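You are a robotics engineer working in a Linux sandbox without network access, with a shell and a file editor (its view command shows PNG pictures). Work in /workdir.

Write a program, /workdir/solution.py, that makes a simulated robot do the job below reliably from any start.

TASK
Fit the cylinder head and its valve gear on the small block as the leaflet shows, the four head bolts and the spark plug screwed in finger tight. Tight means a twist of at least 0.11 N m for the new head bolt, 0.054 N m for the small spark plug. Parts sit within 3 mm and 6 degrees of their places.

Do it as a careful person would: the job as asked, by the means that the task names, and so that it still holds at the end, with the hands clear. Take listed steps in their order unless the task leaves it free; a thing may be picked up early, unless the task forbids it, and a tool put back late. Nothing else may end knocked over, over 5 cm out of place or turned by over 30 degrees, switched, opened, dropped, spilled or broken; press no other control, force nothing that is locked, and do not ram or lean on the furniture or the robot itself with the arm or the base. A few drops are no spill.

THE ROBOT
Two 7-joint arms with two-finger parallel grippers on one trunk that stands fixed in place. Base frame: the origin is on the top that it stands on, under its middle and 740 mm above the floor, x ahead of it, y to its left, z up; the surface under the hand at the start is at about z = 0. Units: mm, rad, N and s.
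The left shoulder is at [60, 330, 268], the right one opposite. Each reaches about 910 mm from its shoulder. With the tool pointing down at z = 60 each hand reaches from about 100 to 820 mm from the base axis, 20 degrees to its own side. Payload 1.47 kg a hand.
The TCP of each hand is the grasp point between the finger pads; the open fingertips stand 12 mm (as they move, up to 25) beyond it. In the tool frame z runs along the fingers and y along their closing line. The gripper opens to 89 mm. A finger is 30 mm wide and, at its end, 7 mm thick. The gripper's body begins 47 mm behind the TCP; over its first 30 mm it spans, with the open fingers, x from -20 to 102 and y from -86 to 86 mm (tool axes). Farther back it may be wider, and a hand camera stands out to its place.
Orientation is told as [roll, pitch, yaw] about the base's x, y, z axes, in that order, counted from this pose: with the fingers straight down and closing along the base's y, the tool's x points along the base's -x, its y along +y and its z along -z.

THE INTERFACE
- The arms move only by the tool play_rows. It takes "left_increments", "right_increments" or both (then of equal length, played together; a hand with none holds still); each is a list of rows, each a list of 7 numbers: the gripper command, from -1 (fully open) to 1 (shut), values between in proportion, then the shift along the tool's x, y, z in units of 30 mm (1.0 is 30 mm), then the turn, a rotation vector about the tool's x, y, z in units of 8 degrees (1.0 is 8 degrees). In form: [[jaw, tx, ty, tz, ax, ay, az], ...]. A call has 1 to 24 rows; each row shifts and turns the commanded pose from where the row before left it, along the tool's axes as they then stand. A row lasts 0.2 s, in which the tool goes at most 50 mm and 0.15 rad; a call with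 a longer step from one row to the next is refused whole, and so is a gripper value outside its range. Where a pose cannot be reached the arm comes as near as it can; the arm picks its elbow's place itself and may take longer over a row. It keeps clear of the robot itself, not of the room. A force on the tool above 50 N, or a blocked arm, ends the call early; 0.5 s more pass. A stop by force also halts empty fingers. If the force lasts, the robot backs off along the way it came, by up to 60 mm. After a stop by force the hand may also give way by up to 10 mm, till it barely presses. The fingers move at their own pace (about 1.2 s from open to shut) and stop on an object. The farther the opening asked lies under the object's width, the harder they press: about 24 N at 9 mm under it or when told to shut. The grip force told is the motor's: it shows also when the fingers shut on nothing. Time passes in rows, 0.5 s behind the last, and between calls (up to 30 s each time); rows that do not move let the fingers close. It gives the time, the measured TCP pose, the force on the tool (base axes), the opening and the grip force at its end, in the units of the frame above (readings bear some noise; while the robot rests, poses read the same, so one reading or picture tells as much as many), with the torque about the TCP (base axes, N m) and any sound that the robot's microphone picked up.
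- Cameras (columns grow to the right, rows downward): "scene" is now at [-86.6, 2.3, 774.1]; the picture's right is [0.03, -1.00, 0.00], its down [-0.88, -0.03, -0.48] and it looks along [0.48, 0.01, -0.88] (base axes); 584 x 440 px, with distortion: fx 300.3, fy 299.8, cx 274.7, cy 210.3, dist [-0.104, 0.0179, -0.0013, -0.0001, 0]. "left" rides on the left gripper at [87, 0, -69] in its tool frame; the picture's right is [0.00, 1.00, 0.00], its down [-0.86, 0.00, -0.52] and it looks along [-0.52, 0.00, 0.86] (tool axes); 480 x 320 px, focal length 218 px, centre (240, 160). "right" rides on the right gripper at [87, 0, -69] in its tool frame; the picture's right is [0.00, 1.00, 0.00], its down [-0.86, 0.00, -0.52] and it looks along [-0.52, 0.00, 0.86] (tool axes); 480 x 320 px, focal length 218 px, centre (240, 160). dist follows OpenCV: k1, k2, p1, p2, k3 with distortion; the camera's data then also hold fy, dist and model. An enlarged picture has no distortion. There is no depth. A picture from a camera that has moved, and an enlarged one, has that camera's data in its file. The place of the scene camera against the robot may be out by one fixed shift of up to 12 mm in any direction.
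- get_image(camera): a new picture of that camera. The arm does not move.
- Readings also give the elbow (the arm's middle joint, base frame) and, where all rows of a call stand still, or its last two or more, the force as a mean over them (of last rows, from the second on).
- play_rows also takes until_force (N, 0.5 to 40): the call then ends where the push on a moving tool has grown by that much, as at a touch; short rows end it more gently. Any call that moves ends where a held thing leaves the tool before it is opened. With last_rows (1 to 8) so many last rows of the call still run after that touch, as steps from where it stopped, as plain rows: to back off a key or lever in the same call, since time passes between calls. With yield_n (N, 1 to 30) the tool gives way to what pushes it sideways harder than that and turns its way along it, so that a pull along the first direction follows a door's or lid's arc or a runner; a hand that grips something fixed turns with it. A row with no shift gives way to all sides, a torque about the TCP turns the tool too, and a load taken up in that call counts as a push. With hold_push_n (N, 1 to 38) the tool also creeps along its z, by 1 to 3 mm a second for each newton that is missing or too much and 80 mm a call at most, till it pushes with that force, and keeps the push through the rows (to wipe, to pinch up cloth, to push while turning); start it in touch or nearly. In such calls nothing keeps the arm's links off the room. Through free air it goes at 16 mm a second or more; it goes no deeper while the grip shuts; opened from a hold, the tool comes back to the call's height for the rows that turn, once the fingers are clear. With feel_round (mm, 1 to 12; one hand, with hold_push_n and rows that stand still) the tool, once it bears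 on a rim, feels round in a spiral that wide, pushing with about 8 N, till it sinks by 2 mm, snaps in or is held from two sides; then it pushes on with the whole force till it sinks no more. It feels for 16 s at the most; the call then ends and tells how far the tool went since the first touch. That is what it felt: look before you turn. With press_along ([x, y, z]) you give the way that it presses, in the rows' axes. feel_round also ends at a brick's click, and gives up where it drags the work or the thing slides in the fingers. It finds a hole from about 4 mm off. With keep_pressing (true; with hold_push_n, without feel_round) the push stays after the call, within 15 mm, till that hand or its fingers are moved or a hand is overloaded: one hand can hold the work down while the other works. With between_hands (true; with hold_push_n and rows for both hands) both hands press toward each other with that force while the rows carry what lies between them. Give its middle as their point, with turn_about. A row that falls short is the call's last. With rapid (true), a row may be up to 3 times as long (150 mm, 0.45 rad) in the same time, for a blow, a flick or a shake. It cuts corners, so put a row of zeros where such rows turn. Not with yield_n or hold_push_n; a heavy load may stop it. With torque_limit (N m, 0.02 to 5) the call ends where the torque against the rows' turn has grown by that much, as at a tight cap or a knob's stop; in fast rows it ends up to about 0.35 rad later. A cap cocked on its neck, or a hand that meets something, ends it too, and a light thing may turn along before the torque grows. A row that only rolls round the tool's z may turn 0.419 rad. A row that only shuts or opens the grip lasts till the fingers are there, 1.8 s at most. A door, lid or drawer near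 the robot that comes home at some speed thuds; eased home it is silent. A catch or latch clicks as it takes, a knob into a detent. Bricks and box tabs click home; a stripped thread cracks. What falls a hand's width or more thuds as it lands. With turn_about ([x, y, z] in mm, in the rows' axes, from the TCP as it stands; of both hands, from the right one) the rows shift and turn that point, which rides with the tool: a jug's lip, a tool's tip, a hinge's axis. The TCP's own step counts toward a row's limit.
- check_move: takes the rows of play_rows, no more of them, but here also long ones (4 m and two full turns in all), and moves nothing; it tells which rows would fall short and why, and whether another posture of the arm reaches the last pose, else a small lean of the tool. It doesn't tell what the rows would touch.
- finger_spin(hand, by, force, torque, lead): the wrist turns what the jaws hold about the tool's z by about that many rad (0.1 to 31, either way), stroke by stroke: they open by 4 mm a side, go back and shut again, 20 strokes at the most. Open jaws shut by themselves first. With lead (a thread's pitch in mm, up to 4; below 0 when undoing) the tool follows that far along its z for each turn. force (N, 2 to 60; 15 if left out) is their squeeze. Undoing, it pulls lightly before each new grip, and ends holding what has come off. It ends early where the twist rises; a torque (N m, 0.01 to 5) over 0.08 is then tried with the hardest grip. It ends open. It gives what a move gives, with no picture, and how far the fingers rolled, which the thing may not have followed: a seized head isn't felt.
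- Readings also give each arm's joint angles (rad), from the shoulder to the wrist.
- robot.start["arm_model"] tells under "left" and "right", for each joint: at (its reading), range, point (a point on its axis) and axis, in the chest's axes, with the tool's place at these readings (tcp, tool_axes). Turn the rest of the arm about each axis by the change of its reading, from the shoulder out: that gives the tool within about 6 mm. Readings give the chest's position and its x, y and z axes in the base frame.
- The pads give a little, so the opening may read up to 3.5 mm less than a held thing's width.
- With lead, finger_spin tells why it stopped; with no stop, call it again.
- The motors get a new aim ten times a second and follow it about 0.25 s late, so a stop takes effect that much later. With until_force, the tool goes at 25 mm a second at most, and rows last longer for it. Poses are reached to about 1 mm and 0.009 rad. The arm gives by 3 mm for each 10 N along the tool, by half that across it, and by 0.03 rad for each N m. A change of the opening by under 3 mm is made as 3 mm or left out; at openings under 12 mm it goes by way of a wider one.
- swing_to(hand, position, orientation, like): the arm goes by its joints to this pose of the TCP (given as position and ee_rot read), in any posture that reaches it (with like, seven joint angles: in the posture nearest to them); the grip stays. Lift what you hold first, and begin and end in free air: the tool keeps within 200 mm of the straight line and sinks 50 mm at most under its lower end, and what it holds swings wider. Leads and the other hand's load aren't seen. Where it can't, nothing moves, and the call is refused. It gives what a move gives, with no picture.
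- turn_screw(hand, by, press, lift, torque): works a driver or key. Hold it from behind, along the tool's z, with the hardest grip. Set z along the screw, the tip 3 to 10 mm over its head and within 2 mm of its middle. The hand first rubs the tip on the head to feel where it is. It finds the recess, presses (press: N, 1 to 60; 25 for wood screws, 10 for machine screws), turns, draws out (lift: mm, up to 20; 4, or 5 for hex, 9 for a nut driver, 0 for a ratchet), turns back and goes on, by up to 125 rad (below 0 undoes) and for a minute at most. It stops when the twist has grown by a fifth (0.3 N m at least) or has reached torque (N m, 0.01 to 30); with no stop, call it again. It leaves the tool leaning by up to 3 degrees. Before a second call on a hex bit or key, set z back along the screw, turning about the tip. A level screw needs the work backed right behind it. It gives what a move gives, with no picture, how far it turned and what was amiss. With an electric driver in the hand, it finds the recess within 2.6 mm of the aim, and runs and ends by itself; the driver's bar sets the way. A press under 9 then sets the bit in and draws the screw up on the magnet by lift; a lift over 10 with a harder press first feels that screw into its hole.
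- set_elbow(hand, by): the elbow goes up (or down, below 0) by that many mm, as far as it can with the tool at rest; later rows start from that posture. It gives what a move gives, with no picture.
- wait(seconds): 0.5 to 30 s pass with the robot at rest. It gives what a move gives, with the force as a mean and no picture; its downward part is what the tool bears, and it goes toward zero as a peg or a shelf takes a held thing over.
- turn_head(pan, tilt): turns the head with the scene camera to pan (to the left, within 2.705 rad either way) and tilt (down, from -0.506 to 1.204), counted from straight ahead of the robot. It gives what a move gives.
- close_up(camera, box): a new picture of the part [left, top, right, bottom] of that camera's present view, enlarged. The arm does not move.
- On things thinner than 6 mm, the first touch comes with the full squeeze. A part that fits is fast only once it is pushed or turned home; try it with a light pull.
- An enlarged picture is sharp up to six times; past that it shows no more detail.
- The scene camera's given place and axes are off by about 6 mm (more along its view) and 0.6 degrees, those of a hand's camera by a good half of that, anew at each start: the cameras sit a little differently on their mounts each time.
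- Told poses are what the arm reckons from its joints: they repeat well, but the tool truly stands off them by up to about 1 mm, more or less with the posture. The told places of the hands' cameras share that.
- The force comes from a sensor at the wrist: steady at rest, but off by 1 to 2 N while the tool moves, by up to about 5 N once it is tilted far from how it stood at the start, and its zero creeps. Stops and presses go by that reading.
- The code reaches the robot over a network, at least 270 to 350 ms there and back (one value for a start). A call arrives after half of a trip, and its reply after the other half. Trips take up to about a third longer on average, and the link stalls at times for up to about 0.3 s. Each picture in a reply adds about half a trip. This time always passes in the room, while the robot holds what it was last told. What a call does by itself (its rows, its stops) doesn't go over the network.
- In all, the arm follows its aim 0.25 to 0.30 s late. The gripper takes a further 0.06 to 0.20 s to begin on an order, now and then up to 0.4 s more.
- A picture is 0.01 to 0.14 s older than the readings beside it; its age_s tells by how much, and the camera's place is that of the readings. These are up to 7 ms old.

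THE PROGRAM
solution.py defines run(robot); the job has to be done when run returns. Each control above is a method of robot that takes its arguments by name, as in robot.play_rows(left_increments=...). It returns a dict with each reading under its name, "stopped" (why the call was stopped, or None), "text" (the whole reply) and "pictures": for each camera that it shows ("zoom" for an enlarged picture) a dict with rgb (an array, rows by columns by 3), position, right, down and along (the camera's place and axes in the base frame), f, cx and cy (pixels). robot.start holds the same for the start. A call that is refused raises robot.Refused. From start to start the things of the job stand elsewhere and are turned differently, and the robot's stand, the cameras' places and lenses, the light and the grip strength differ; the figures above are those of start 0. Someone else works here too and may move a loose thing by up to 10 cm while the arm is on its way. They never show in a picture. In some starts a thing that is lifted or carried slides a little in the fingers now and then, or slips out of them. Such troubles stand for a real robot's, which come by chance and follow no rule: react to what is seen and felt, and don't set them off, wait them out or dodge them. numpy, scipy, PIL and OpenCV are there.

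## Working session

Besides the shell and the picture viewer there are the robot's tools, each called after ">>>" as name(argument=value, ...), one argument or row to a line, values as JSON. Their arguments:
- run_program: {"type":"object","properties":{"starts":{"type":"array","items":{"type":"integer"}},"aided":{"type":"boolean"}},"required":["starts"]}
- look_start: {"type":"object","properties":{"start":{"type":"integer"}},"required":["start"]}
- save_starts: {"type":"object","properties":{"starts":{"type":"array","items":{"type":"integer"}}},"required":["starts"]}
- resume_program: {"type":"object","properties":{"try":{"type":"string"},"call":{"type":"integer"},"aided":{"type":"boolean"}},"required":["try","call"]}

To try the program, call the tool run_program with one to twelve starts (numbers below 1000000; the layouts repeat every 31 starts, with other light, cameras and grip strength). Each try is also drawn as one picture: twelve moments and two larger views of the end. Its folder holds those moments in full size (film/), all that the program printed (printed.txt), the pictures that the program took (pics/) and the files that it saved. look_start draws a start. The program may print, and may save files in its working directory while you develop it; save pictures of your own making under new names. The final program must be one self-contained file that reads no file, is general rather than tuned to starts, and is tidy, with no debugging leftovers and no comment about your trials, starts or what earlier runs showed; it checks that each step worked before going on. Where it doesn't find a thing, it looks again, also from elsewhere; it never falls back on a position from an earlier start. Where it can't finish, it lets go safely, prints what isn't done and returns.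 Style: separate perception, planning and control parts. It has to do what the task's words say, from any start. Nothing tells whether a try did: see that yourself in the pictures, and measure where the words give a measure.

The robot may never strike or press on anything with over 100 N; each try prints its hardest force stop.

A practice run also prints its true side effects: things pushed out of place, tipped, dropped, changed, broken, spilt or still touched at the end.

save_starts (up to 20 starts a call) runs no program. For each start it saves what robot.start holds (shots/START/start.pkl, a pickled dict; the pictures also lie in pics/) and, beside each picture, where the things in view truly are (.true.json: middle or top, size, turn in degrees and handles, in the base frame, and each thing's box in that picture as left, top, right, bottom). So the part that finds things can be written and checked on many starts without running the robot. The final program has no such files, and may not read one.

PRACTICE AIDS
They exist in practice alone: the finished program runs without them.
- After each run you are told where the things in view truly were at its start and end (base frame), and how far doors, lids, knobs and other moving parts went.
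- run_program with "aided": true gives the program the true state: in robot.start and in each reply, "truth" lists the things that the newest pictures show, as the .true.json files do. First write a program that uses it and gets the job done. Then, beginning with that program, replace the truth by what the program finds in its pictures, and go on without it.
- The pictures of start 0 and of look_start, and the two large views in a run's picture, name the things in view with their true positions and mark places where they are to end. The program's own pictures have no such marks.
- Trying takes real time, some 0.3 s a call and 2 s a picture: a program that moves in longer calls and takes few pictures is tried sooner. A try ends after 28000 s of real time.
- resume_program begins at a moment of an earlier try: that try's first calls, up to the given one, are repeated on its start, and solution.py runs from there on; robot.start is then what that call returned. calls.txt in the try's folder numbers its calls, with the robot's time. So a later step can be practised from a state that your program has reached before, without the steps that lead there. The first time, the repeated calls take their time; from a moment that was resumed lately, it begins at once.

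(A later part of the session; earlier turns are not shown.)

```bash
cd /workdir && ls && ls runs/020_start0 && wc -l src/*.py dev/*.py && cat runs/020_start0/log.txt | head -200
```

```text
dev
log.txt
pics
runs
shots
solution.py
src
start0
calls.txt
film
film.png
log.pkl
log.txt
pics
printed.txt
solution.py
    95 src/a_geometry.py
    22 src/b0_robot.py
   217 src/b1_kit.py
   123 src/c1_view.py
   124 src/c2_fit.py
   118 src/c3_search.py
    98 src/c4_scene.py
   232 src/d_plan.py
   165 src/e_control.py
   296 src/f_job.py
  1485 dev/S.py
    51 dev/data.py
    17 dev/e1.py
    26 dev/e10.py
    14 dev/e11.py
    43 dev/e12.py
    17 dev/e13.py
    30 dev/e14.py
    30 dev/e2.py
    25 dev/e3.py
    27 dev/e4.py
    21 dev/e5.py
    41 dev/e6.py
    25 dev/e7.py
    28 dev/e8.py
    24 dev/e9.py
    59 dev/lib0.py
    90 dev/lib1.py
    15 dev/mont.py
    22 dev/off.py
    56 dev/t1.py
    14 dev/t10.py
    15 dev/t11.py
     9 dev/t12.py
    15 dev/t13.py
    13 dev/t2.py
     9 dev/t3.py
    17 dev/t4.py
    12 dev/t5.py
    12 dev/t6.py
    23 dev/t7.py
    10 dev/t8.py
    19 dev/t9.py
    19 dev/t9b.py
    48 dev/x_collect.py
    29 dev/x_log.py
  3900 total
   129   89 way      dowel left cost2 yaw105 tw-5 tilt0 g[ 0.  0. 39.] open22
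   169   92 hover    dowel [207.9 -68.2  12. ] w22.3 true[0.1 0.2 0. ] t0
   174   94 gripped  dowel [207.9 -68.2  12. ] w9.9 true[0.1 0.2 0. ] t0
   176   95 lifted   dowel [208.4 -68.4  42.1] w9.9 true[-0.4  0.4 -0.1] t0
   179   97 entry    dowel [371.1  24.3  96.3] w9.9 true[-1.1  0.7 -0.3] t0
   183   99 pressed  left=0.2 aside=[0.43 0.06]
   190  101 placed   dowel [370.   25.   80.2] w16.7 true[-0.   0.  -0.2] t0 seen=True off[-0.2  0.2  0.2] yaw119.9
   190  103 way      dowel left cost316 yaw180 tw44 tilt0 g[11. -0. 39.] open22
   199  106 hover    dowel [386.7   3.3  18. ] w22.0 true[0.3 0.7 2. ] t0
   210  110 gripped  dowel [386.7   3.3  18. ] w9.9 true[ 0.3 -0.3  2. ] t1
   212  111 lifted   dowel [386.    3.5  48. ] w9.9 true[ 1.  -0.5  1. ] t1
   215  113 entry    dowel [299.9 -44.2  95.8] w9.9 true[ 0.1 -0.8  1.2] t1
   222  116 pressed  left=8.0 aside=[-0.04  0.05]
   225  117 pressed  left=1.2 aside=[-0.04  0.15]
   227  118 pressed  left=-1.6 aside=[-0.04  0.45]
   233  121 placed   dowel [299.2 -44.3  78.5] w16.7 true[0.8 0.3 1.5] t0 seen=True off[ 0.  -0.8 -1.5] yaw30.2
   233  122 way      gasket left cost10 yaw79 tw-73 tilt0 g[  0. -33.  22.] open35
   241  125 hover    gasket [378.4 168.7  15. ] w34.7 true[0.6 0.3 0. ] t0
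   248  128 gripped  gasket [378.4 168.7  15. ] w23.2 true[-0.4  0.3  0. ] t0
   250  129 lifted   gasket [378.4 169.3  44.9] w23.2 true[-0.4 -0.3  0.1] t0
   254  132 entry    gasket [334.5 -20.5  97.8] w23.2 true[-0.5  0.5 -0.8] t0
   258  134 pressed  left=0.6 aside=[ 0.47 -0.15]
   261  135 pressed  left=0.6 aside=[ 0.47 -0.15]
   266  138 placed   gasket [334.4 -21.2  81.6] w30.4 true[-0.4  0.2 -0.6] t0 seen=True off[ 1.  -0.5  0.6] yaw-0.6
   273  141 way      head right cost8 yaw-145 tw-40 tilt0 g[ 0.  0. 47.] open42
   290  149 hover    head [203.7 218.1  23. ] w42.5 true[-0.7 -0.1  0. ] t0
   295  151 gripped  head [203.7 218.1  23. ] w30.7 true[-0.7 -0.1  0. ] t0
   297  153 lifted   head [203.1 217.7  52.7] w30.7 true[-0.1  0.3  0.3] t0
   300  156 entry    head [334.3 -20.6 119. ] w30.7 true[-0.3 -0.4  0. ] t0
   307  169 pressed  left=-0.5 aside=[0.43 0.87]
   313  178 placed   head [335.  -18.4 104.5] w36.9 true[ 0.  -0.6  0.5] t0 seen=True off[-1.6 -0.  -0.5] yaw-0.1
   313  180 way      spring right cost13 yaw-90 tw41 tilt0 g[-0. -5. 41.] open29
   321  182 hover    spring [ 233.7 -125.9   11. ] w28.8 true[ 0.3 -0.1  0. ] t0
   328  185 gripped  spring [ 233.7 -125.9   11. ] w16.7 true[ 0.3 -0.1  0. ] t0
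   331  186 lifted   spring [ 233.9 -126.1   41.3] w16.7 true[ 0.1  0.1 -0.3] t0
   334  188 entry    spring [334.9  -4.5 127. ] w16.7 true[ 0.1 -0.5 -0. ] t0
   339  191 pressed  left=1.97 aside=[-0.27 -0.15]
   341  200 pressed  left=1.17 aside=[0.03 0.15]
   343  212 pressed  left=1.17 aside=[0.13 0.15]
   348  223 placed   spring [335.4  -4.1 105.7] w23.9 true[-0.4 -0.9 -0.7] t0 seen=True off[-0.6 -0.   1.1] yaw89.7
   348  225 way      spring right cost13 yaw90 tw-83 tilt0 g[-0. -5. 41.] open29
   361  228 hover    spring [ 477.5 -379.    11. ] w28.8 true[0.5 0.  0. ] t0
   366  229 gripped  spring [ 477.5 -379.    11. ] w16.7 true[0.5 0.  0. ] t0
   368  231 lifted   spring [ 477.4 -379.8   41.2] w16.7 true[ 0.6 -0.2 -0.2] t0
   376  234 entry    spring [336.5 -32.1 127.6] w16.4 true[-0.5  0.1  0.4] t1
   382  239 pressed  left=4.44 aside=[0.52 0.38]
   385  250 pressed  left=4.24 aside=[0.42 0.18]
   395  318 pressed  left=1.94 aside=[ 0.12 -1.92]
   401  334 placed   spring [335.8 -32.7 106.3] w23.9 true[ 0.2 -1.3 -1.3] t0 seen=True off[-1.   0.2  1.9] yaw-90.4
   401  336 way      tappet right cost6 yaw180 tw2 tilt0 g[-5.  0. 37.] open34
   411  338 hover    tappet [ 353.1 -341.4    8.2] w34.1 true[-0.1 -0.6 -0.2] t0
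   416  340 gripped  tappet [ 353.1 -341.4    8.2] w21.7 true[-0.1  0.4 -0.2] t0
   418  341 lifted   tappet [ 353.1 -341.3   38.7] w21.7 true[-0.1  0.3 -0.7] t0
   423  344 entry    tappet [335.1  -4.7 127.8] w21.7 true[-0.1 -1.3  0.2] t0
   429  355 pressed  left=0.17 aside=[ 0.16 -0.14]
   435  364 placed   tappet [335.8  -6.1 109.8] w28.5 true[0.2 0.1 0.2] t0 seen=True off[0.2 0.1 0.1] yaw-179.9
   435  365 way      tappet right cost6 yaw165 tw7 tilt0 g[ 5. -1. 37.] open34
   445  368 hover    tappet [ 297.2 -426.9    8.2] w33.5 true[-0.2 -0.1 -0.2] t0
   452  370 gripped  tappet [ 297.2 -426.9    8.2] w21.7 true[-0.2 -0.1 -0.2] t0
   454  371 lifted   tappet [ 297.2 -426.3   38.5] w21.7 true[-0.2  0.3 -0.5] t0
   458  374 entry    tappet [335.1 -34.  129.7] w21.7 true[-0.1 -0.   0.3] t1
   463  386 pressed  left=0.84 aside=[ 0.58 -0.2 ]
   465  401 pressed  left=0.84 aside=[ 0.58 -0.2 ]
   471  411 placed   tappet [335.7 -33.6 110.4] w28.8 true[ 0.3 -0.4 -0.4] t0 seen=True off[0.1 0.1 0.8] yaw-165.1
   477  413 way      camshaft left cost10 yaw-88 tw61 tilt7 g[-52.   0.  37.] open18
   486  416 hover    camshaft [311.7 454.1  16.6] w18.3 true[ 0.3 -0.1  0.4] t10
   492  418 gripped  camshaft [311.7 454.1  16.6] w5.9 true[-0.7 -0.1  0.4] t11
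   494  419 lifted   camshaft [310.7 454.4  46.4] w5.9 true[ 0.3 -0.4 -0.4] t11
   499  421 entry    camshaft [335.7 -17.2 143.8] w5.9 true[ 0.3  0.2 -0.8] t8
   506  429 pressed  left=1.36 aside=[0.24 0.24]
   508  438 pressed  left=1.36 aside=[0.34 0.14]
   514  445 placed   camshaft [336.2 -16.8 128.2] w12.7 true[-0.2 -0.2 -1.2] t11 seen=True off[-0.3  0.2  1.7] yaw0.2
   514  445 way      cap left cost0 yaw159 tw-17 tilt0 g[ 0.  0. 25.] open68
   523  448 hover    cap [410.4 307.    7. ] w68.5 true[ 0.6 -0.   0. ] t0
   530  450 gripped  cap [410.4 307.    7. ] w56.1 true[ 0.6 -0.   0. ] t0
   532  452 lifted   cap [410.5 307.5  37. ] w56.1 true[ 0.5 -0.5 -0. ] t0
   536  454 entry    cap [335.1  17.6 148.4] w56.1 true[-0.1  0.4 -0.4] t0
   541  460 pressed  left=0.15 aside=[ 0.38 -0.7 ]
   546  467 placed   cap [335.8  17.3 134.8] w63.5 true[ 0.2 -0.3  0.2] t0 seen=True off[0.3 0.5 0.1] yaw179.8
   556  471 way      cap left cost1061 yaw171 tw4 tilt0 g[ 4.  0. 25.] open68
   566  474 hover    cap [493.9 224.9   7. ] w68.5 true[ 0.1  0.1 -0. ] t0
   574  476 gripped  cap [493.9 224.9   7. ] w56.1 true[ 0.1  0.1 -0. ] t0
   576  477 lifted   cap [494.2 224.7  37.2] w56.1 true[-0.2  0.3 -0.2] t0
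   581  480 entry    cap [336.3 -59.8 148.3] w56.1 true[-0.3  0.8 -2.3] t1
   586  487 pressed  left=1.54 aside=[ 1.14 -0.2 ]
   588  499 pressed  left=1.54 aside=[ 1.14 -0.2 ]
   608  626 pressed  left=-0.06 aside=[0.84 2.4 ]
   613  635 placed   cap [336.1 -56.5 134.3] w63.5 true[-0.1  0.5  0.7] t0 seen=True off[-1.4  1.1 -0. ] yaw-179.9
   613  636 way      washer left cost14 yaw110 tw-7 tilt0 g[ 0.  0. 24.] open30
   623  638 hover    washer [ 354.8 -242.6   15.5] w30.4 true[0.2 0.6 0.5] t0
   630  640 gripped  washer [ 354.8 -242.6   15.5] w18.0 true[-0.8  0.6  0.5] t0
   632  641 lifted   washer [ 354.7 -242.7   45.5] w18.0 true[-0.7 -0.3 -0.5] t0
   636  643 entry    washer [353.8  18.6 148.8] w18.0 true[0.2 0.4 0.2] t0
   639  650 pressed  left=0.49 aside=[-0.03  0.11]
   644  664 placed   washer [353.8  18.  143.6] w24.8 true[ 0.2 -0.  -0.6] t0 seen=True off[ 0.5 -0.5  0.5] yaw29.8
   644  665 way      washer left cost7 yaw110 tw-7 tilt0 g[ 0.  0. 24.] open30
   653  667 hover    washer [ 339.9 -203.4   15.5] w30.1 true[0.1 0.4 0.5] t0
   663  670 gripped  washer [ 339.9 -203.4   15.5] w18.0 true[-0.9  0.4  0.5] t0
   665  671 lifted   washer [ 340.1 -203.5   45.3] w18.0 true[-0.1  0.5  0.7] t0
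   669  672 entry    washer [315.2 -57.4 149.1] w17.7 true[-1.2  0.4 -0.1] t0
   672  678 pressed  left=-0.29 aside=[-0.34  0.11]
   677  686 placed   washer [314.  -58.1 142.6] w25.7 true[-0.   0.1  0.4] t0 seen=True off[ 0.3 -1.7 -0.3] yaw90.0
   677  687 way      washer left cost7 yaw110 tw-8 tilt0 g[ 0.  0. 24.] open30
   687  689 hover    washer [ 325.1 -163.9   15.5] w30.4 true[-0.1 -0.1  0.5] t0
   694  692 gripped  washer [ 325.1 -163.9   15.5] w18.0 true[-0.1 -0.1  0.5] t2
   696  693 lifted   washer [ 325.1 -163.8   45.6] w18.0 true[-0.1 -0.2  0.4] t2
   700  694 entry    washer [355.7 -57.4 149.2] w18.0 true[-0.7  0.4 -0.2] t2
   703  701 pressed  left=0.49 aside=[ 0.11 -0.12]
   708  707 placed   washer [355.6 -58.2 143.3] w25.1 true[-0.6  0.2 -0.3] t0 seen=True off[ 0.6 -0.   0.5] yaw90.0
   708  708 way      washer left cost17 yaw110 tw-6 tilt0 g[ 0.  0. 24.] open30
   717  710 hover    washer [ 369.5 -281.7   15.5] w30.1 true[-0.5  0.7  0.5] t0
   721  711 gripped  washer [ 369.5 -281.7   15.5] w18.0 true[-0.5 -0.3  0.5] t0
   723  712 lifted   washer [ 369.3 -282.3   46. ] w18.0 true[-0.3  0.3  0. ] t0
   727  714 entry    washer [314.1  18.2 149.4] w18.0 true[-0.1 -0.2  0.6] t0
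   731  723 pressed  left=0.81 aside=[-0.14 -0.16]
   733  735 pressed  left=0.81 aside=[-0.04 -0.26]
   738  749 placed   washer [314.2  17.4 144. ] w24.8 true[-0.2  0.6 -1. ] t0 seen=True off[0.5 0.1 0.8] yaw-14.9
   738  750 way      bolt left cost0 yaw120 tw-10 tilt0 g[  0.   0. 102.] open26
   746  752 hover    bolt [ 488.1 -184.3   48.5] w24.8 true[-0.1  0.3  0.5] t0
   756  754 gripped  bolt [ 488.1 -184.3   48.5] w13.9 true[-0.1 -0.7  0.5] t1
   759  755 lifted   bolt [ 487.5 -184.8  120. ] w13.9 true[ 0.5 -0.2  0. ] t1
   762  757 entry    bolt [354.3  19.  191.3] w13.9 true[-0.3  0.  -0.3] t1
   770  761 pressed  left=25.09 aside=[0.37 0.13]
   774  765 pressed  left=-0.01 aside=[0.57 0.53]
   779  768 placed   bolt [354.9  17.9 122.1] w21.1 true[ 0.1  0.1 -0.1] t0 seen=True off[ 0.7  0.6 -0. ] yaw128.5
   787  769 way      bolt right cost8 yaw176 tw-4 tilt0 g[  0.   0. 102.] open26
   795  772 hover    bolt [ 496.7 -327.8   48.5] w25.7 true[-5.7 95.8  0.5] t0
   802  773 gripped  bolt [ 496.7 -327.8   48.5] w13.9 true[-5.7 95.8  0.5] t0
   804  775 lifted   bolt [ 496.5 -327.6  121.5] w13.9 true[ -5.5  95.6 -72.5] t0
   808  776 entry    bolt [313.3 -57.5 190.6] w13.9 true[ 41.7  75.5 -68.6] t0
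   818  782 pressed  left=25.31 aside=[0.18 0.01]
   822  785 pressed  left=-0.19 aside=[ 0.18 -0.19]
   827  788 placed   bolt [315.1 -57.5 121.7] w21.1 true[39.9 75.5  0.3] t0 seen=True off[-0.  -0.4 -0.2] yaw179.8
   827  788 way      bolt right cost0 yaw158 tw-29 tilt0 g[  0.   0. 102.] open26
   836  790 hover    bolt [ 494.1 -279.8   48.5] w26.0 true[-3.1 47.8  0.5] t0
   846  793 gripped  bolt [ 494.1 -279.8   48.5] w13.9 true[-3.1 47.8  0.5] t0
   849  794 lifted   bolt [ 494.2 -279.2  120.6] w13.9 true[ -3.2  47.2 -71.6] t0
   853  796 entry    bolt [354.3 -56.9 190.6] w13.9 true[  0.7  74.9 -68.6] t0
   860  806 pressed  left=24.39 aside=[ 0.42 -0.14]
   864  811 pressed  left=-0.11 aside=[ 0.02 -0.24]
   870  814 placed   bolt [355.1 -57.6 121.7] w21.1 true[-0.1 75.6  0.3] t0 seen=True off[ 0.3 -0.3 -0.1] yaw179.3
   870  815 way      bolt right cost0 yaw140 tw-53 tilt0 g[  0.   0. 102.] open26
   879  817 hover    bolt [ 490.9 -232.1   48.5] w26.0 true[0.1 0.1 0.5] t0
   887  819 gripped  bolt [ 490.9 -232.1   48.5] w13.9 true[0.1 0.1 0.5] t0
   890  820 lifted   bolt [ 489.9 -232.3  119.7] w13.9 true[0.1 0.3 0.3] t0
   894  822 entry    bolt [314.7  18.7 191.1] w13.9 true[ 40.3  -0.7 -69.1] t0
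   900  825 pressed  left=22.51 aside=[ 0.11 -0.04]
   904  827 pressed  left=-0.59 aside=[ 0.31 -0.44]
   909  830 placed   bolt [314.7  18.4 121.6] w21.1 true[ 0.3 -0.4  0.4] t0 seen=True off[-0.1  0.6 -0.6] yaw-171.1
   979  853 spun     None | fingers rolled: 19.373 strokes: 7 sunk=3.03
  1049  884 spun     None | fingers rolled: 18.5 strokes: 7 sunk=6.83
  1070  915 spun     the twist at the wrist rose to the torque asked for | fingers rolled: 0.349 strokes: 2 stopped: the twist at the wrist rose to the torque asked for sunk=7.33
  1141  940 spun     None | fingers rolled: 19.373 strokes: 7 sunk=3.93
  1201  965 spun     None | fingers rolled: 15.708 strokes: 6 sunk=7.23
  1225  984 spun     the twist at the wrist rose to the torque asked for | fingers rolled: 2.321 strokes: 3 stopped: the twist at the wrist rose to the torque asked for sunk=8.13
  1299 1006 spun     None | fingers rolled: 18.85 strokes: 7 sunk=3.93
  1359 1029 spun     None | fingers rolled: 15.708 strokes: 6 sunk=6.83
  1392 1052 spun     the twist at the wrist rose to the torque asked for | fingers rolled: 3.194 strokes: 4 stopped: the twist at the wrist rose to the torque asked for sunk=7.93
  1461 1073 spun     None | fingers rolled: 18.675 strokes: 7 sunk=5.13
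  1532 1101 spun     None | fingers rolled: 18.85 strokes: 7 sunk=9.33
  1552 1129 spun     the twist at the wrist rose to the torque asked for | fingers rolled: 0.524 strokes: 2 stopped: the twist at the wrist rose to the torque asked for sunk=9.23
  1561 1133 way      plug left cost8 yaw105 tw0 tilt0 g[ 0.  0. 75.] open22
  1576 1138 hover    plug [ 221.3 -277.8   43. ] w21.1
  1584 1141 gripped  plug [ 221.3 -277.8   43. ] w11.5
  1587 1142 lifted   plug [ 221.4 -277.1   91. ] w11.5
  1591 1144 entry    plug [307.7 -20.  145.1] w11.5
  1594 1147 pressed  left=-3.45 aside=[0.34 0.16]
  1600 1151 placed   plug [307.7 -20.6 131.1] w16.7 seen=True off[ 0.7 -0.1 -3.5] yaw105.7
  1669 1215 spun     None | fingers rolled: 17.977 strokes: 7 sunk=2.82
  1713 1259 spun     the twist at the wrist rose to the torque asked for | fingers rolled: 7.191 strokes: 5 stopped: the twist at the wrist rose to the torque asked for sunk=4.12
```

View /workdir/runs/020_start0/film.png

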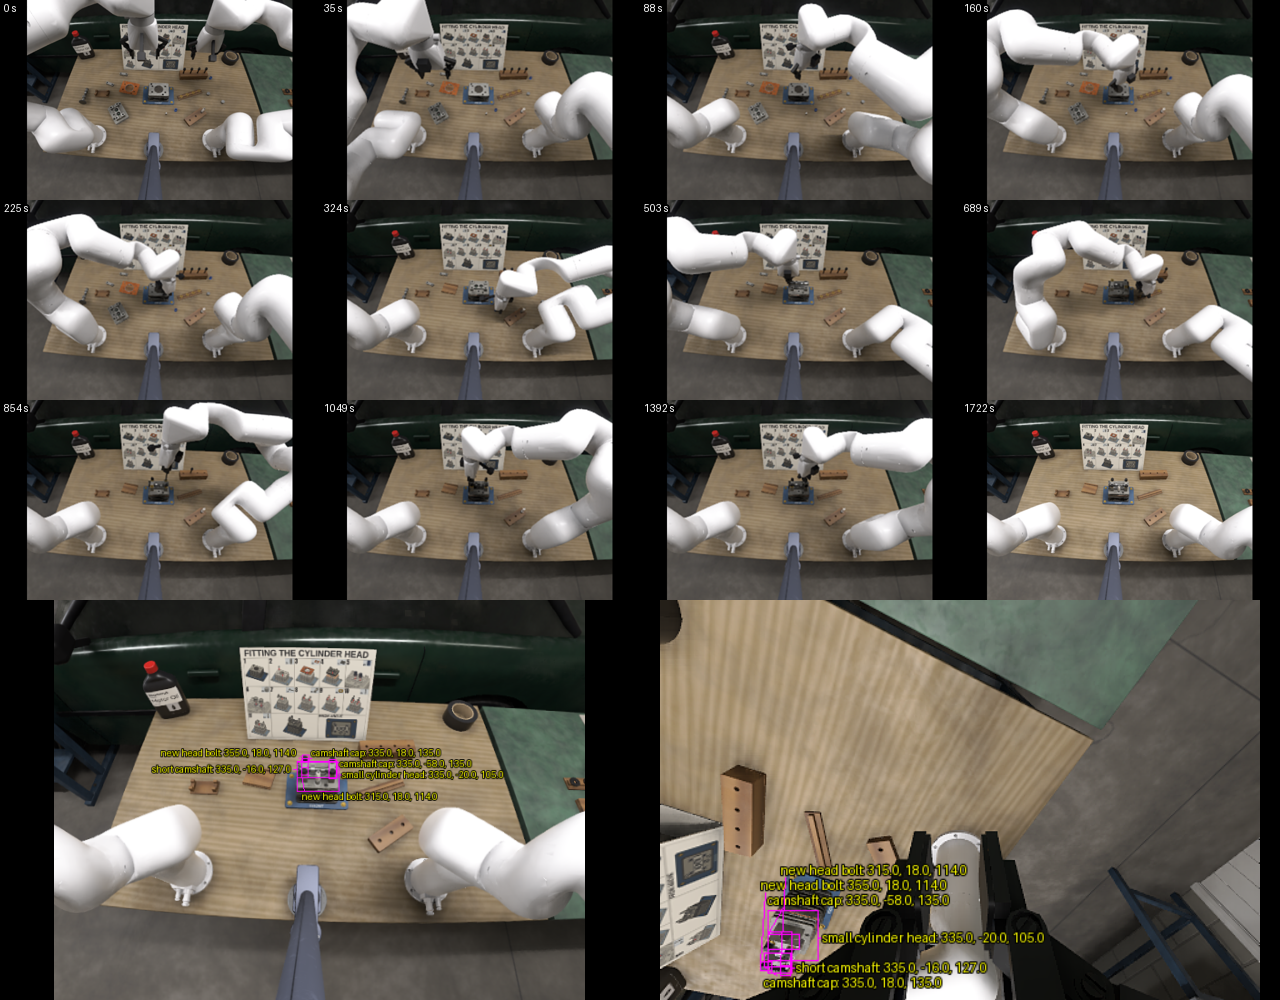

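```bash
cd /workdir && cat src/a_geometry.py src/b0_robot.py src/b1_kit.py
```

```text
"""Fits the cylinder head and its valve gear on the block.

The file has five parts: geometry, the kit, perception, planning, control, and the job that ties
them together. Lengths are in mm and angles in degrees unless a name says otherwise.
"""
from dataclasses import dataclass
from functools import lru_cache
from itertools import islice, product

import cv2
import numpy as np
from scipy import ndimage
from scipy.optimize import least_squares
from scipy.spatial.transform import Rotation


# ----------------------------------------------------------------------------------------------
# Geometry
# ----------------------------------------------------------------------------------------------

X, Y, Z = np.eye(3)
TOOL_DOWN = np.diag([-1.0, 1.0, -1.0])


def rotation(axis, angle):
    return Rotation.from_rotvec(np.radians(angle) * np.asarray(axis, float)).as_matrix()


def heading(angle):
    return np.array([np.cos(np.radians(angle)), np.sin(np.radians(angle)), 0.0])


def bearing(vector):
    return float(np.degrees(np.arctan2(vector[1], vector[0])))


def wrap(angle, period=360.0):
    return (angle + period / 2) % period - period / 2


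def unit(vectors):
    return vectors / np.maximum(np.linalg.norm(vectors, axis=-1, keepdims=True), 1e-9)


def apart(a, b):
    """Level distance between two points."""
    return float(np.hypot(a[0] - b[0], a[1] - b[1]))


class Pose:
    """A rigid placement: origin p and axes R (columns)."""

    def __init__(self, p=(0, 0, 0), R=None):
        self.p = np.array(p, float)
        self.R = np.eye(3) if R is None else np.array(R, float)

    @classmethod
    def level(cls, p, yaw=0.0):
        return cls(p, rotation(Z, yaw))

    @classmethod
    def tool(cls, p, yaw):
        """A tool that points straight down."""
        return cls(p, rotation(Z, yaw) @ TOOL_DOWN)

    def __call__(self, points):
        return np.asarray(points, float) @ self.R.T + self.p

    def __matmul__(self, other):
        return Pose(self(other.p), self.R @ other.R)

    def inverse(self):
        return Pose(-self.R.T @ self.p, self.R.T)

    def shifted(self, by):
        return Pose(self.p + by, self.R)

    def turned(self, axis, angle, about=None):
        about, turn = self.p if about is None else about, rotation(axis, angle)
        return Pose(about + turn @ (self.p - about), turn @ self.R)

    def turn_to(self, other):
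        """Rotation vector in degrees, in the outer axes, that takes these axes to the other's."""
        return np.degrees(Rotation.from_matrix(other.R @ self.R.T).as_rotvec())

    @property
    def tilt(self):
        """Angle between the own z and the vertical line."""
        return float(np.degrees(np.arccos(min(1.0, abs(self.R[2, 2])))))

    @property
    def yaw(self):
        """Yaw of a part, or of a tool, once its lean is taken out."""
        R = self.R @ TOOL_DOWN if self.R[2, 2] < 0 else self.R
        return bearing([R[0, 0] + R[1, 1], R[1, 0] - R[0, 1]])


# ----------------------------------------------------------------------------------------------
# What is known beforehand: the robot and the kit
# ----------------------------------------------------------------------------------------------

SIDE_SIGN = {'left': 1, 'right': -1}
SHOULDER = {side: np.array([60.0, 330.0 * sign, 0.0]) for side, sign in SIDE_SIGN.items()}
ROBOT_FEET = [(np.zeros(3), 50.0)] + [(shoulder, 63.0) for shoulder in SHOULDER.values()]
FULL_OPENING = 88.7
HAND_FOCAL = 218.0
HAND_CAMERA = Pose((87, 0, -69), np.transpose([[0, 1, 0], [-0.856, 0, -0.517], [-0.517, 0, 0.856]]))


def fingertip(width):
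    """How far the fingertips stand beyond the TCP at this opening; the fingers swing on 55 mm links."""
    return float(np.sqrt(55 ** 2 - (width / 2 - 8.9) ** 2) - 30.04)


def wrist_twist(side, tool):
    """The wrist's turn from the middle of its range, where the camera is on the side away from the shoulder."""
    return wrap(tool.yaw - bearing(tool.p - SHOULDER[side]) - 180)


def line(a, b):
    """Rows of (point, tangent) along a straight edge."""
    a, b = np.array(a, float), np.array(b, float)
    count = max(3, int(np.linalg.norm(b - a) / 1.6))
    shares = (np.arange(count)[:, None] + 0.5) / count
    return np.stack([a + shares * (b - a), np.tile(unit(b - a), (count, 1))], 1)


def ring(centre, radius, axis=Z):
    angles = np.linspace(0, 2 * np.pi, int(np.clip(5 * radius, 24, 64)), endpoint=False)[:, None]
    outward = np.cos(angles) * np.cross(axis, Y) + np.sin(angles) * Y
    return np.stack([centre + radius * outward, np.cross(axis, outward)], 1)


def border(x, y, z, corner=0.5):
    """The sides of a level rectangle that spans these ranges, without its rounded corners."""
    return np.vstack([line((x[0] + corner, at, z), (x[1] - corner, at, z)) for at in y]
                     + [line((at, y[0] + corner, z), (at, y[1] - corner, z)) for at in x])


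def hexagon(z, radius):
    """A level hexagon with corners on the y axis."""
    corners = [radius * heading(angle) + z * Z for angle in range(30, 391, 60)]
    return np.vstack([line(a, b) for a, b in zip(corners, corners[1:])])


class Box:
    SKIN = 0.35

    def __init__(self, x, y, z):
        self.low, self.high = np.transpose([x, y, z]).astype(float)
        self.corners = np.array([(a, b, c) for a in x for b in y for c in z], float)

    def _excess(self, points):
        return np.maximum(self.low - points, points - self.high)

    def distance(self, points):
        """The mm from each point to the surface; below 0 inside."""
        excess = self._excess(points)
        return np.linalg.norm(np.maximum(excess, 0), axis=-1) + np.minimum(excess.max(-1), 0)

    def surface(self, pitch):
        steps = [np.linspace(a, b, int(np.ceil((b - a) / pitch)) + 1) for a, b in zip(self.low, self.high)]
        points = np.stack(np.meshgrid(*steps), -1).reshape(-1, 3)
        return points[Box._excess(self, points).max(1) > -1e-6]

    def span(self, starts, ways):
        """Where rays enter and leave what lies under the skin."""
        meets = (np.array([[self.low + self.SKIN], [self.high - self.SKIN]]) - starts) / (ways + 1e-9)
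        return meets.min(0).max(1), meets.max(0).min(1)

    def outline(self, eye):
        return []


class Rod(Box):
    """A cylinder along an axis, between two stations on it. A `plain` one has a smooth wall."""

    def __init__(self, radius, first, last, axis=Z, centre=(0, 0, 0), plain=True):
        self.radius, self.axis, self.plain = radius, axis, plain
        self.ends = np.array([centre + first * axis, centre + last * axis], float)
        super().__init__(*(self.ends + radius * np.outer([-1, 1], 1 - axis)).T)
        self.corners = np.vstack([ring(end, radius, axis)[::2, 0] for end in self.ends])

    def _excess(self, points):
        radial = np.linalg.norm((points - self.ends[0]) * (1 - self.axis), axis=-1) - self.radius
        return np.stack([radial, super()._excess(points) @ self.axis], -1)

    def span(self, starts, ways):
        enters, leaves = super().span(starts, ways)
        starts, ways = (starts - self.ends[0]) * (1 - self.axis), ways * (1 - self.axis)
        a, b = (ways ** 2).sum(1) + 1e-9, (starts * ways).sum(1)
        root = np.sqrt(np.maximum(b ** 2 - a * ((starts ** 2).sum(1) - (self.radius - self.SKIN) ** 2), 0))
        return np.maximum(enters, (-b - root) / a), np.minimum(leaves, (-b + root) / a)

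    def outline(self, eye):
        """The two lines along which the wall turns away from an eye."""
        across = np.cross(self.axis, unit(eye - self.ends.mean(0)))
        if not self.plain or np.linalg.norm(across) < 0.2:
            return []
        return [line(*(self.ends + side * self.radius * unit(across))) for side in (-1, 1)]


@dataclass(eq=False)
class Kind:
    """A kind of part in its own frame, in which z is up when the part is fitted."""
    name: str
    count: int
    material: str
    solids: list                    # its bulk, the piece that it is first known by ahead of the others
    edges: list                     # its sharp edges
    period: float = 0.0             # the turn about z that leaves it alike; 0 for any
    stand: float = 0.0              # the height of the rack that it is laid out on
    laid_out: tuple = (Pose(),)     # its usual poses over the bench

    def __post_init__(self):
        self.edges = np.vstack(self.edges)
        self.corners = np.vstack([solid.corners for solid in self.solids])
        self.middle = (self.corners.min(0) + self.corners.max(0)) / 2
        self.radius = float(np.linalg.norm(self.corners - self.middle, axis=1).max())


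DECK = 80.0
BOLT_HOLES = [(-38, 20), (38, -20), (38, 20), (-38, -20)]
DOWEL_HOLES = [(-45, 35), (24, -35)]
BORES = [(-14, 0), (14, 0)]
PLUG_HOLE = (0, -27)
TOWER_TOPS = [(x, y) for x in ((-46.75, -29.25), (29.25, 46.75)) for y in ((-28, -8), (8, 28))]
SHAFT_STEPS = [(8, -46.5, -25), (6.5, -23.5, -16.5), (6.5, -6, 12), (6.5, 22, 29), (8, 31, 52)]
COLLARS = [(-49, -46.5), (-25, -23.5), (29, 31), (52, 55)]
LOBES = [(-16.5, -6), (12, 22)]
PLATE = Box((-98, 98), (-64, 64), (0, 6))

BLOCK = Kind(
    'block', 1, 'plate',
    [PLATE, Box((-62, 62), (-47, 47), (6, DECK))] + [Rod(9, 6, 14, centre=(x, y, 0), plain=False) for x in (-85, 85) for y in (-50, 50)],
    [border((-59, 59), (-44, 44), DECK, 6), ring((0, 0, DECK), 26)]
    + [ring((*at, DECK), 5.1) for at in BOLT_HOLES] + [ring((*at, DECK), 5.5) for at in DOWEL_HOLES],
    period=360)
DOWEL = Kind('dowel', 2, 'steel', [Rod(5, 0, 24)], [ring(24 * Z, 3.9), ring(0 * Z, 3.9)])
GASKET = Kind(
    'gasket', 1, 'orange', [Box((-59, 59), (-44, 44), (0, 2))],
    [border((-59, 59), (-44, 44), 2, 6), ring(2 * Z, 26)]
    + [ring((*at, 2), 5.1) for at in BOLT_HOLES] + [ring((*at, 2), 6) for at in DOWEL_HOLES],
    period=360, stand=6, laid_out=(Pose(14 * Z),))
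HEAD = Kind(
    'head', 1, 'steel',
    [Box((-59, 59), (-44, 44), (0, 20)), Box((-30, 30), (-15, 15), (19, 31))]
    + [Box(x, y, (19, 46)) for x, y in TOWER_TOPS] + [Box(x, (-9, 9), (19, 37)) for x, _ in TOWER_TOPS[::2]],
    [border((-59, 59), (-44, 44), 20, 6), ring((*PLUG_HOLE, 20), 5.4)]
    + [ring((*at, 20), 6) for at in DOWEL_HOLES] + [ring((*at, 31), 11.9) for at in BORES]
    + [ring((*at, 46), 5.1) for at in BOLT_HOLES] + [border(x, y, 46) for x, y in TOWER_TOPS],
    period=360)
SPRING = Kind('spring', 2, 'blue', [Rod(8.5, 1, 21)], [ring(21 * Z, 8.5), ring(21 * Z, 6), ring(Z, 8.5)])
TAPPET = Kind('tappet', 2, 'steel', [Rod(11, 0, 16.5)], [ring(16.5 * Z, 10.4)])
CAMSHAFT = Kind(
    'camshaft', 1, 'steel',
    [Rod(*step, X) for step in SHAFT_STEPS] + [Rod(10.3, *ends, X, plain=False) for ends in COLLARS]
    + [Rod(8.3, *ends, X, plain=False) for ends in LOBES] + [Rod(22, -55, -49, X, plain=False)],
    [ring(x * X, 22, X) for x in (-55, -49)] + [ring(x * X, 10.3, X) for x in (-25, -23.5, 29, 31, 52, 55)]
    + [ring(x * X, 8.3, X) for ends in LOBES for x in ends],
    period=360, stand=16, laid_out=(Pose(16.6 * Z, rotation(Y, 7.3)), Pose(26 * Z)))
CAP = Kind('cap', 2, 'steel', [Box((-8.75, 8.75), (-28, 28), (0, 14))],
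           [border((-8.75, 8.75), (-28, 28), 14), ring((0, -20, 14), 5.1), ring((0, 20, 14), 5.1)], period=180)
WASHER = Kind('washer', 4, 'brass', [Rod(9, 0, 3, plain=False)], [ring(3 * Z, 9), ring(3 * Z, 5)],
              stand=10, laid_out=(Pose(14 * Z),))
BOLT = Kind('bolt', 4, 'steel', [Rod(7, 75, 85, plain=False), Rod(9, 73, 75, plain=False), Rod(4, 0, 73)],
            [hexagon(85, 8.05), ring(74 * Z, 9), ring(0 * Z, 3.6)],
            period=60, stand=42, laid_out=(Pose(6 * Z),))
PLUG = Kind('plug', 1, 'steel', [Rod(5.2, 32, 64), Rod(2.6, 64, 74), Rod(8, 24, 32, plain=False), Rod(8, 12, 24), Rod(5, 0, 12)],
            [ring(74 * Z, 2.3), ring(64 * Z, 5.2), ring(0 * Z, 4.6)],
            stand=18, laid_out=(Pose(6 * Z),))
LOOSE_KINDS = (HEAD, GASKET, CAMSHAFT, CAP, TAPPET, SPRING, WASHER, BOLT, PLUG, DOWEL)


@dataclass(eq=False)
class Part:
    kind: Kind
    pose: Pose

    @property
    def middle(self):
        return self.pose(self.kind.middle)

    @property
    def period(self):
        """The turn about the vertical that leaves it alike; 0 for any."""
        return 360 if self.pose.tilt > 30 else self.kind.period

    @property
    def on_stand(self):
        usual = self.kind.laid_out[-1].p[2]
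        return self.kind.stand > 0 and self.pose.R[2, 2] > 0.9 and abs(self.pose.p[2] - usual) < 4

    def outline(self, eye):
        """Points and tangents of its edges and round walls for an eye, leaving out what is sunk in its rack."""
        own_eye = self.pose.inverse()(eye)
        rows = np.vstack([self.kind.edges] + [row for solid in self.kind.solids for row in solid.outline(own_eye)])
        points, tangents = self.pose(rows[:, 0]), rows[:, 1] @ self.pose.R.T
        above = (points[:, 2] > self.kind.stand) | (not self.on_stand)
        return points[above], tangents[above]

    def hides(self, points, eye):
        inverse = self.pose.inverse()
        starts = inverse(points)
        spans = [solid.span(starts, unit(inverse(eye) - starts)) for solid in self.kind.solids]
        return np.any([leaves > np.maximum(enters, 0) for enters, leaves in spans], 0)

    def distance(self, points):
        own = self.pose.inverse()(points)
        return np.min([solid.distance(own) for solid in self.kind.solids], 0)

    def moved(self, by):
        return Part(self.kind, by @ self.pose)


@lru_cache(maxsize=None)
def fingers(width):
    """The fingers and their links at this opening, in the tool's frame."""
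    tip, half = fingertip(width), width / 2
    pieces = [(15, half, half + 7, tip - 9, tip), (15, half, half + 13.5, tip - 45, tip - 8),
              (17, half, half + 28, -48, tip - 44), (20, 0, half + 48, -77, -47)]
    solids = [Box((-x, x), sorted((sign * a, sign * b)), z) for x, a, b, *z in pieces for sign in (-1, 1)]
    return Kind('fingers', 1, '', solids, [np.zeros((0, 2, 3))])


HAND_BODY = [Box((-37, 37), (-50, 50), (-130, -65)), Box((-55, -33), (-30, 30), (-125, -80)),
             Box((37, 106), (-24, 24), (-100, -60))]


@lru_cache(maxsize=None)
def hand_points(width):
    """Points all over the hand at this opening, in the tool's frame."""
    solids = fingers(width).solids
    return np.vstack([solid.surface(7.5) for solid in solids[:4]] + [solid.surface(20) for solid in solids[4:] + HAND_BODY])
```

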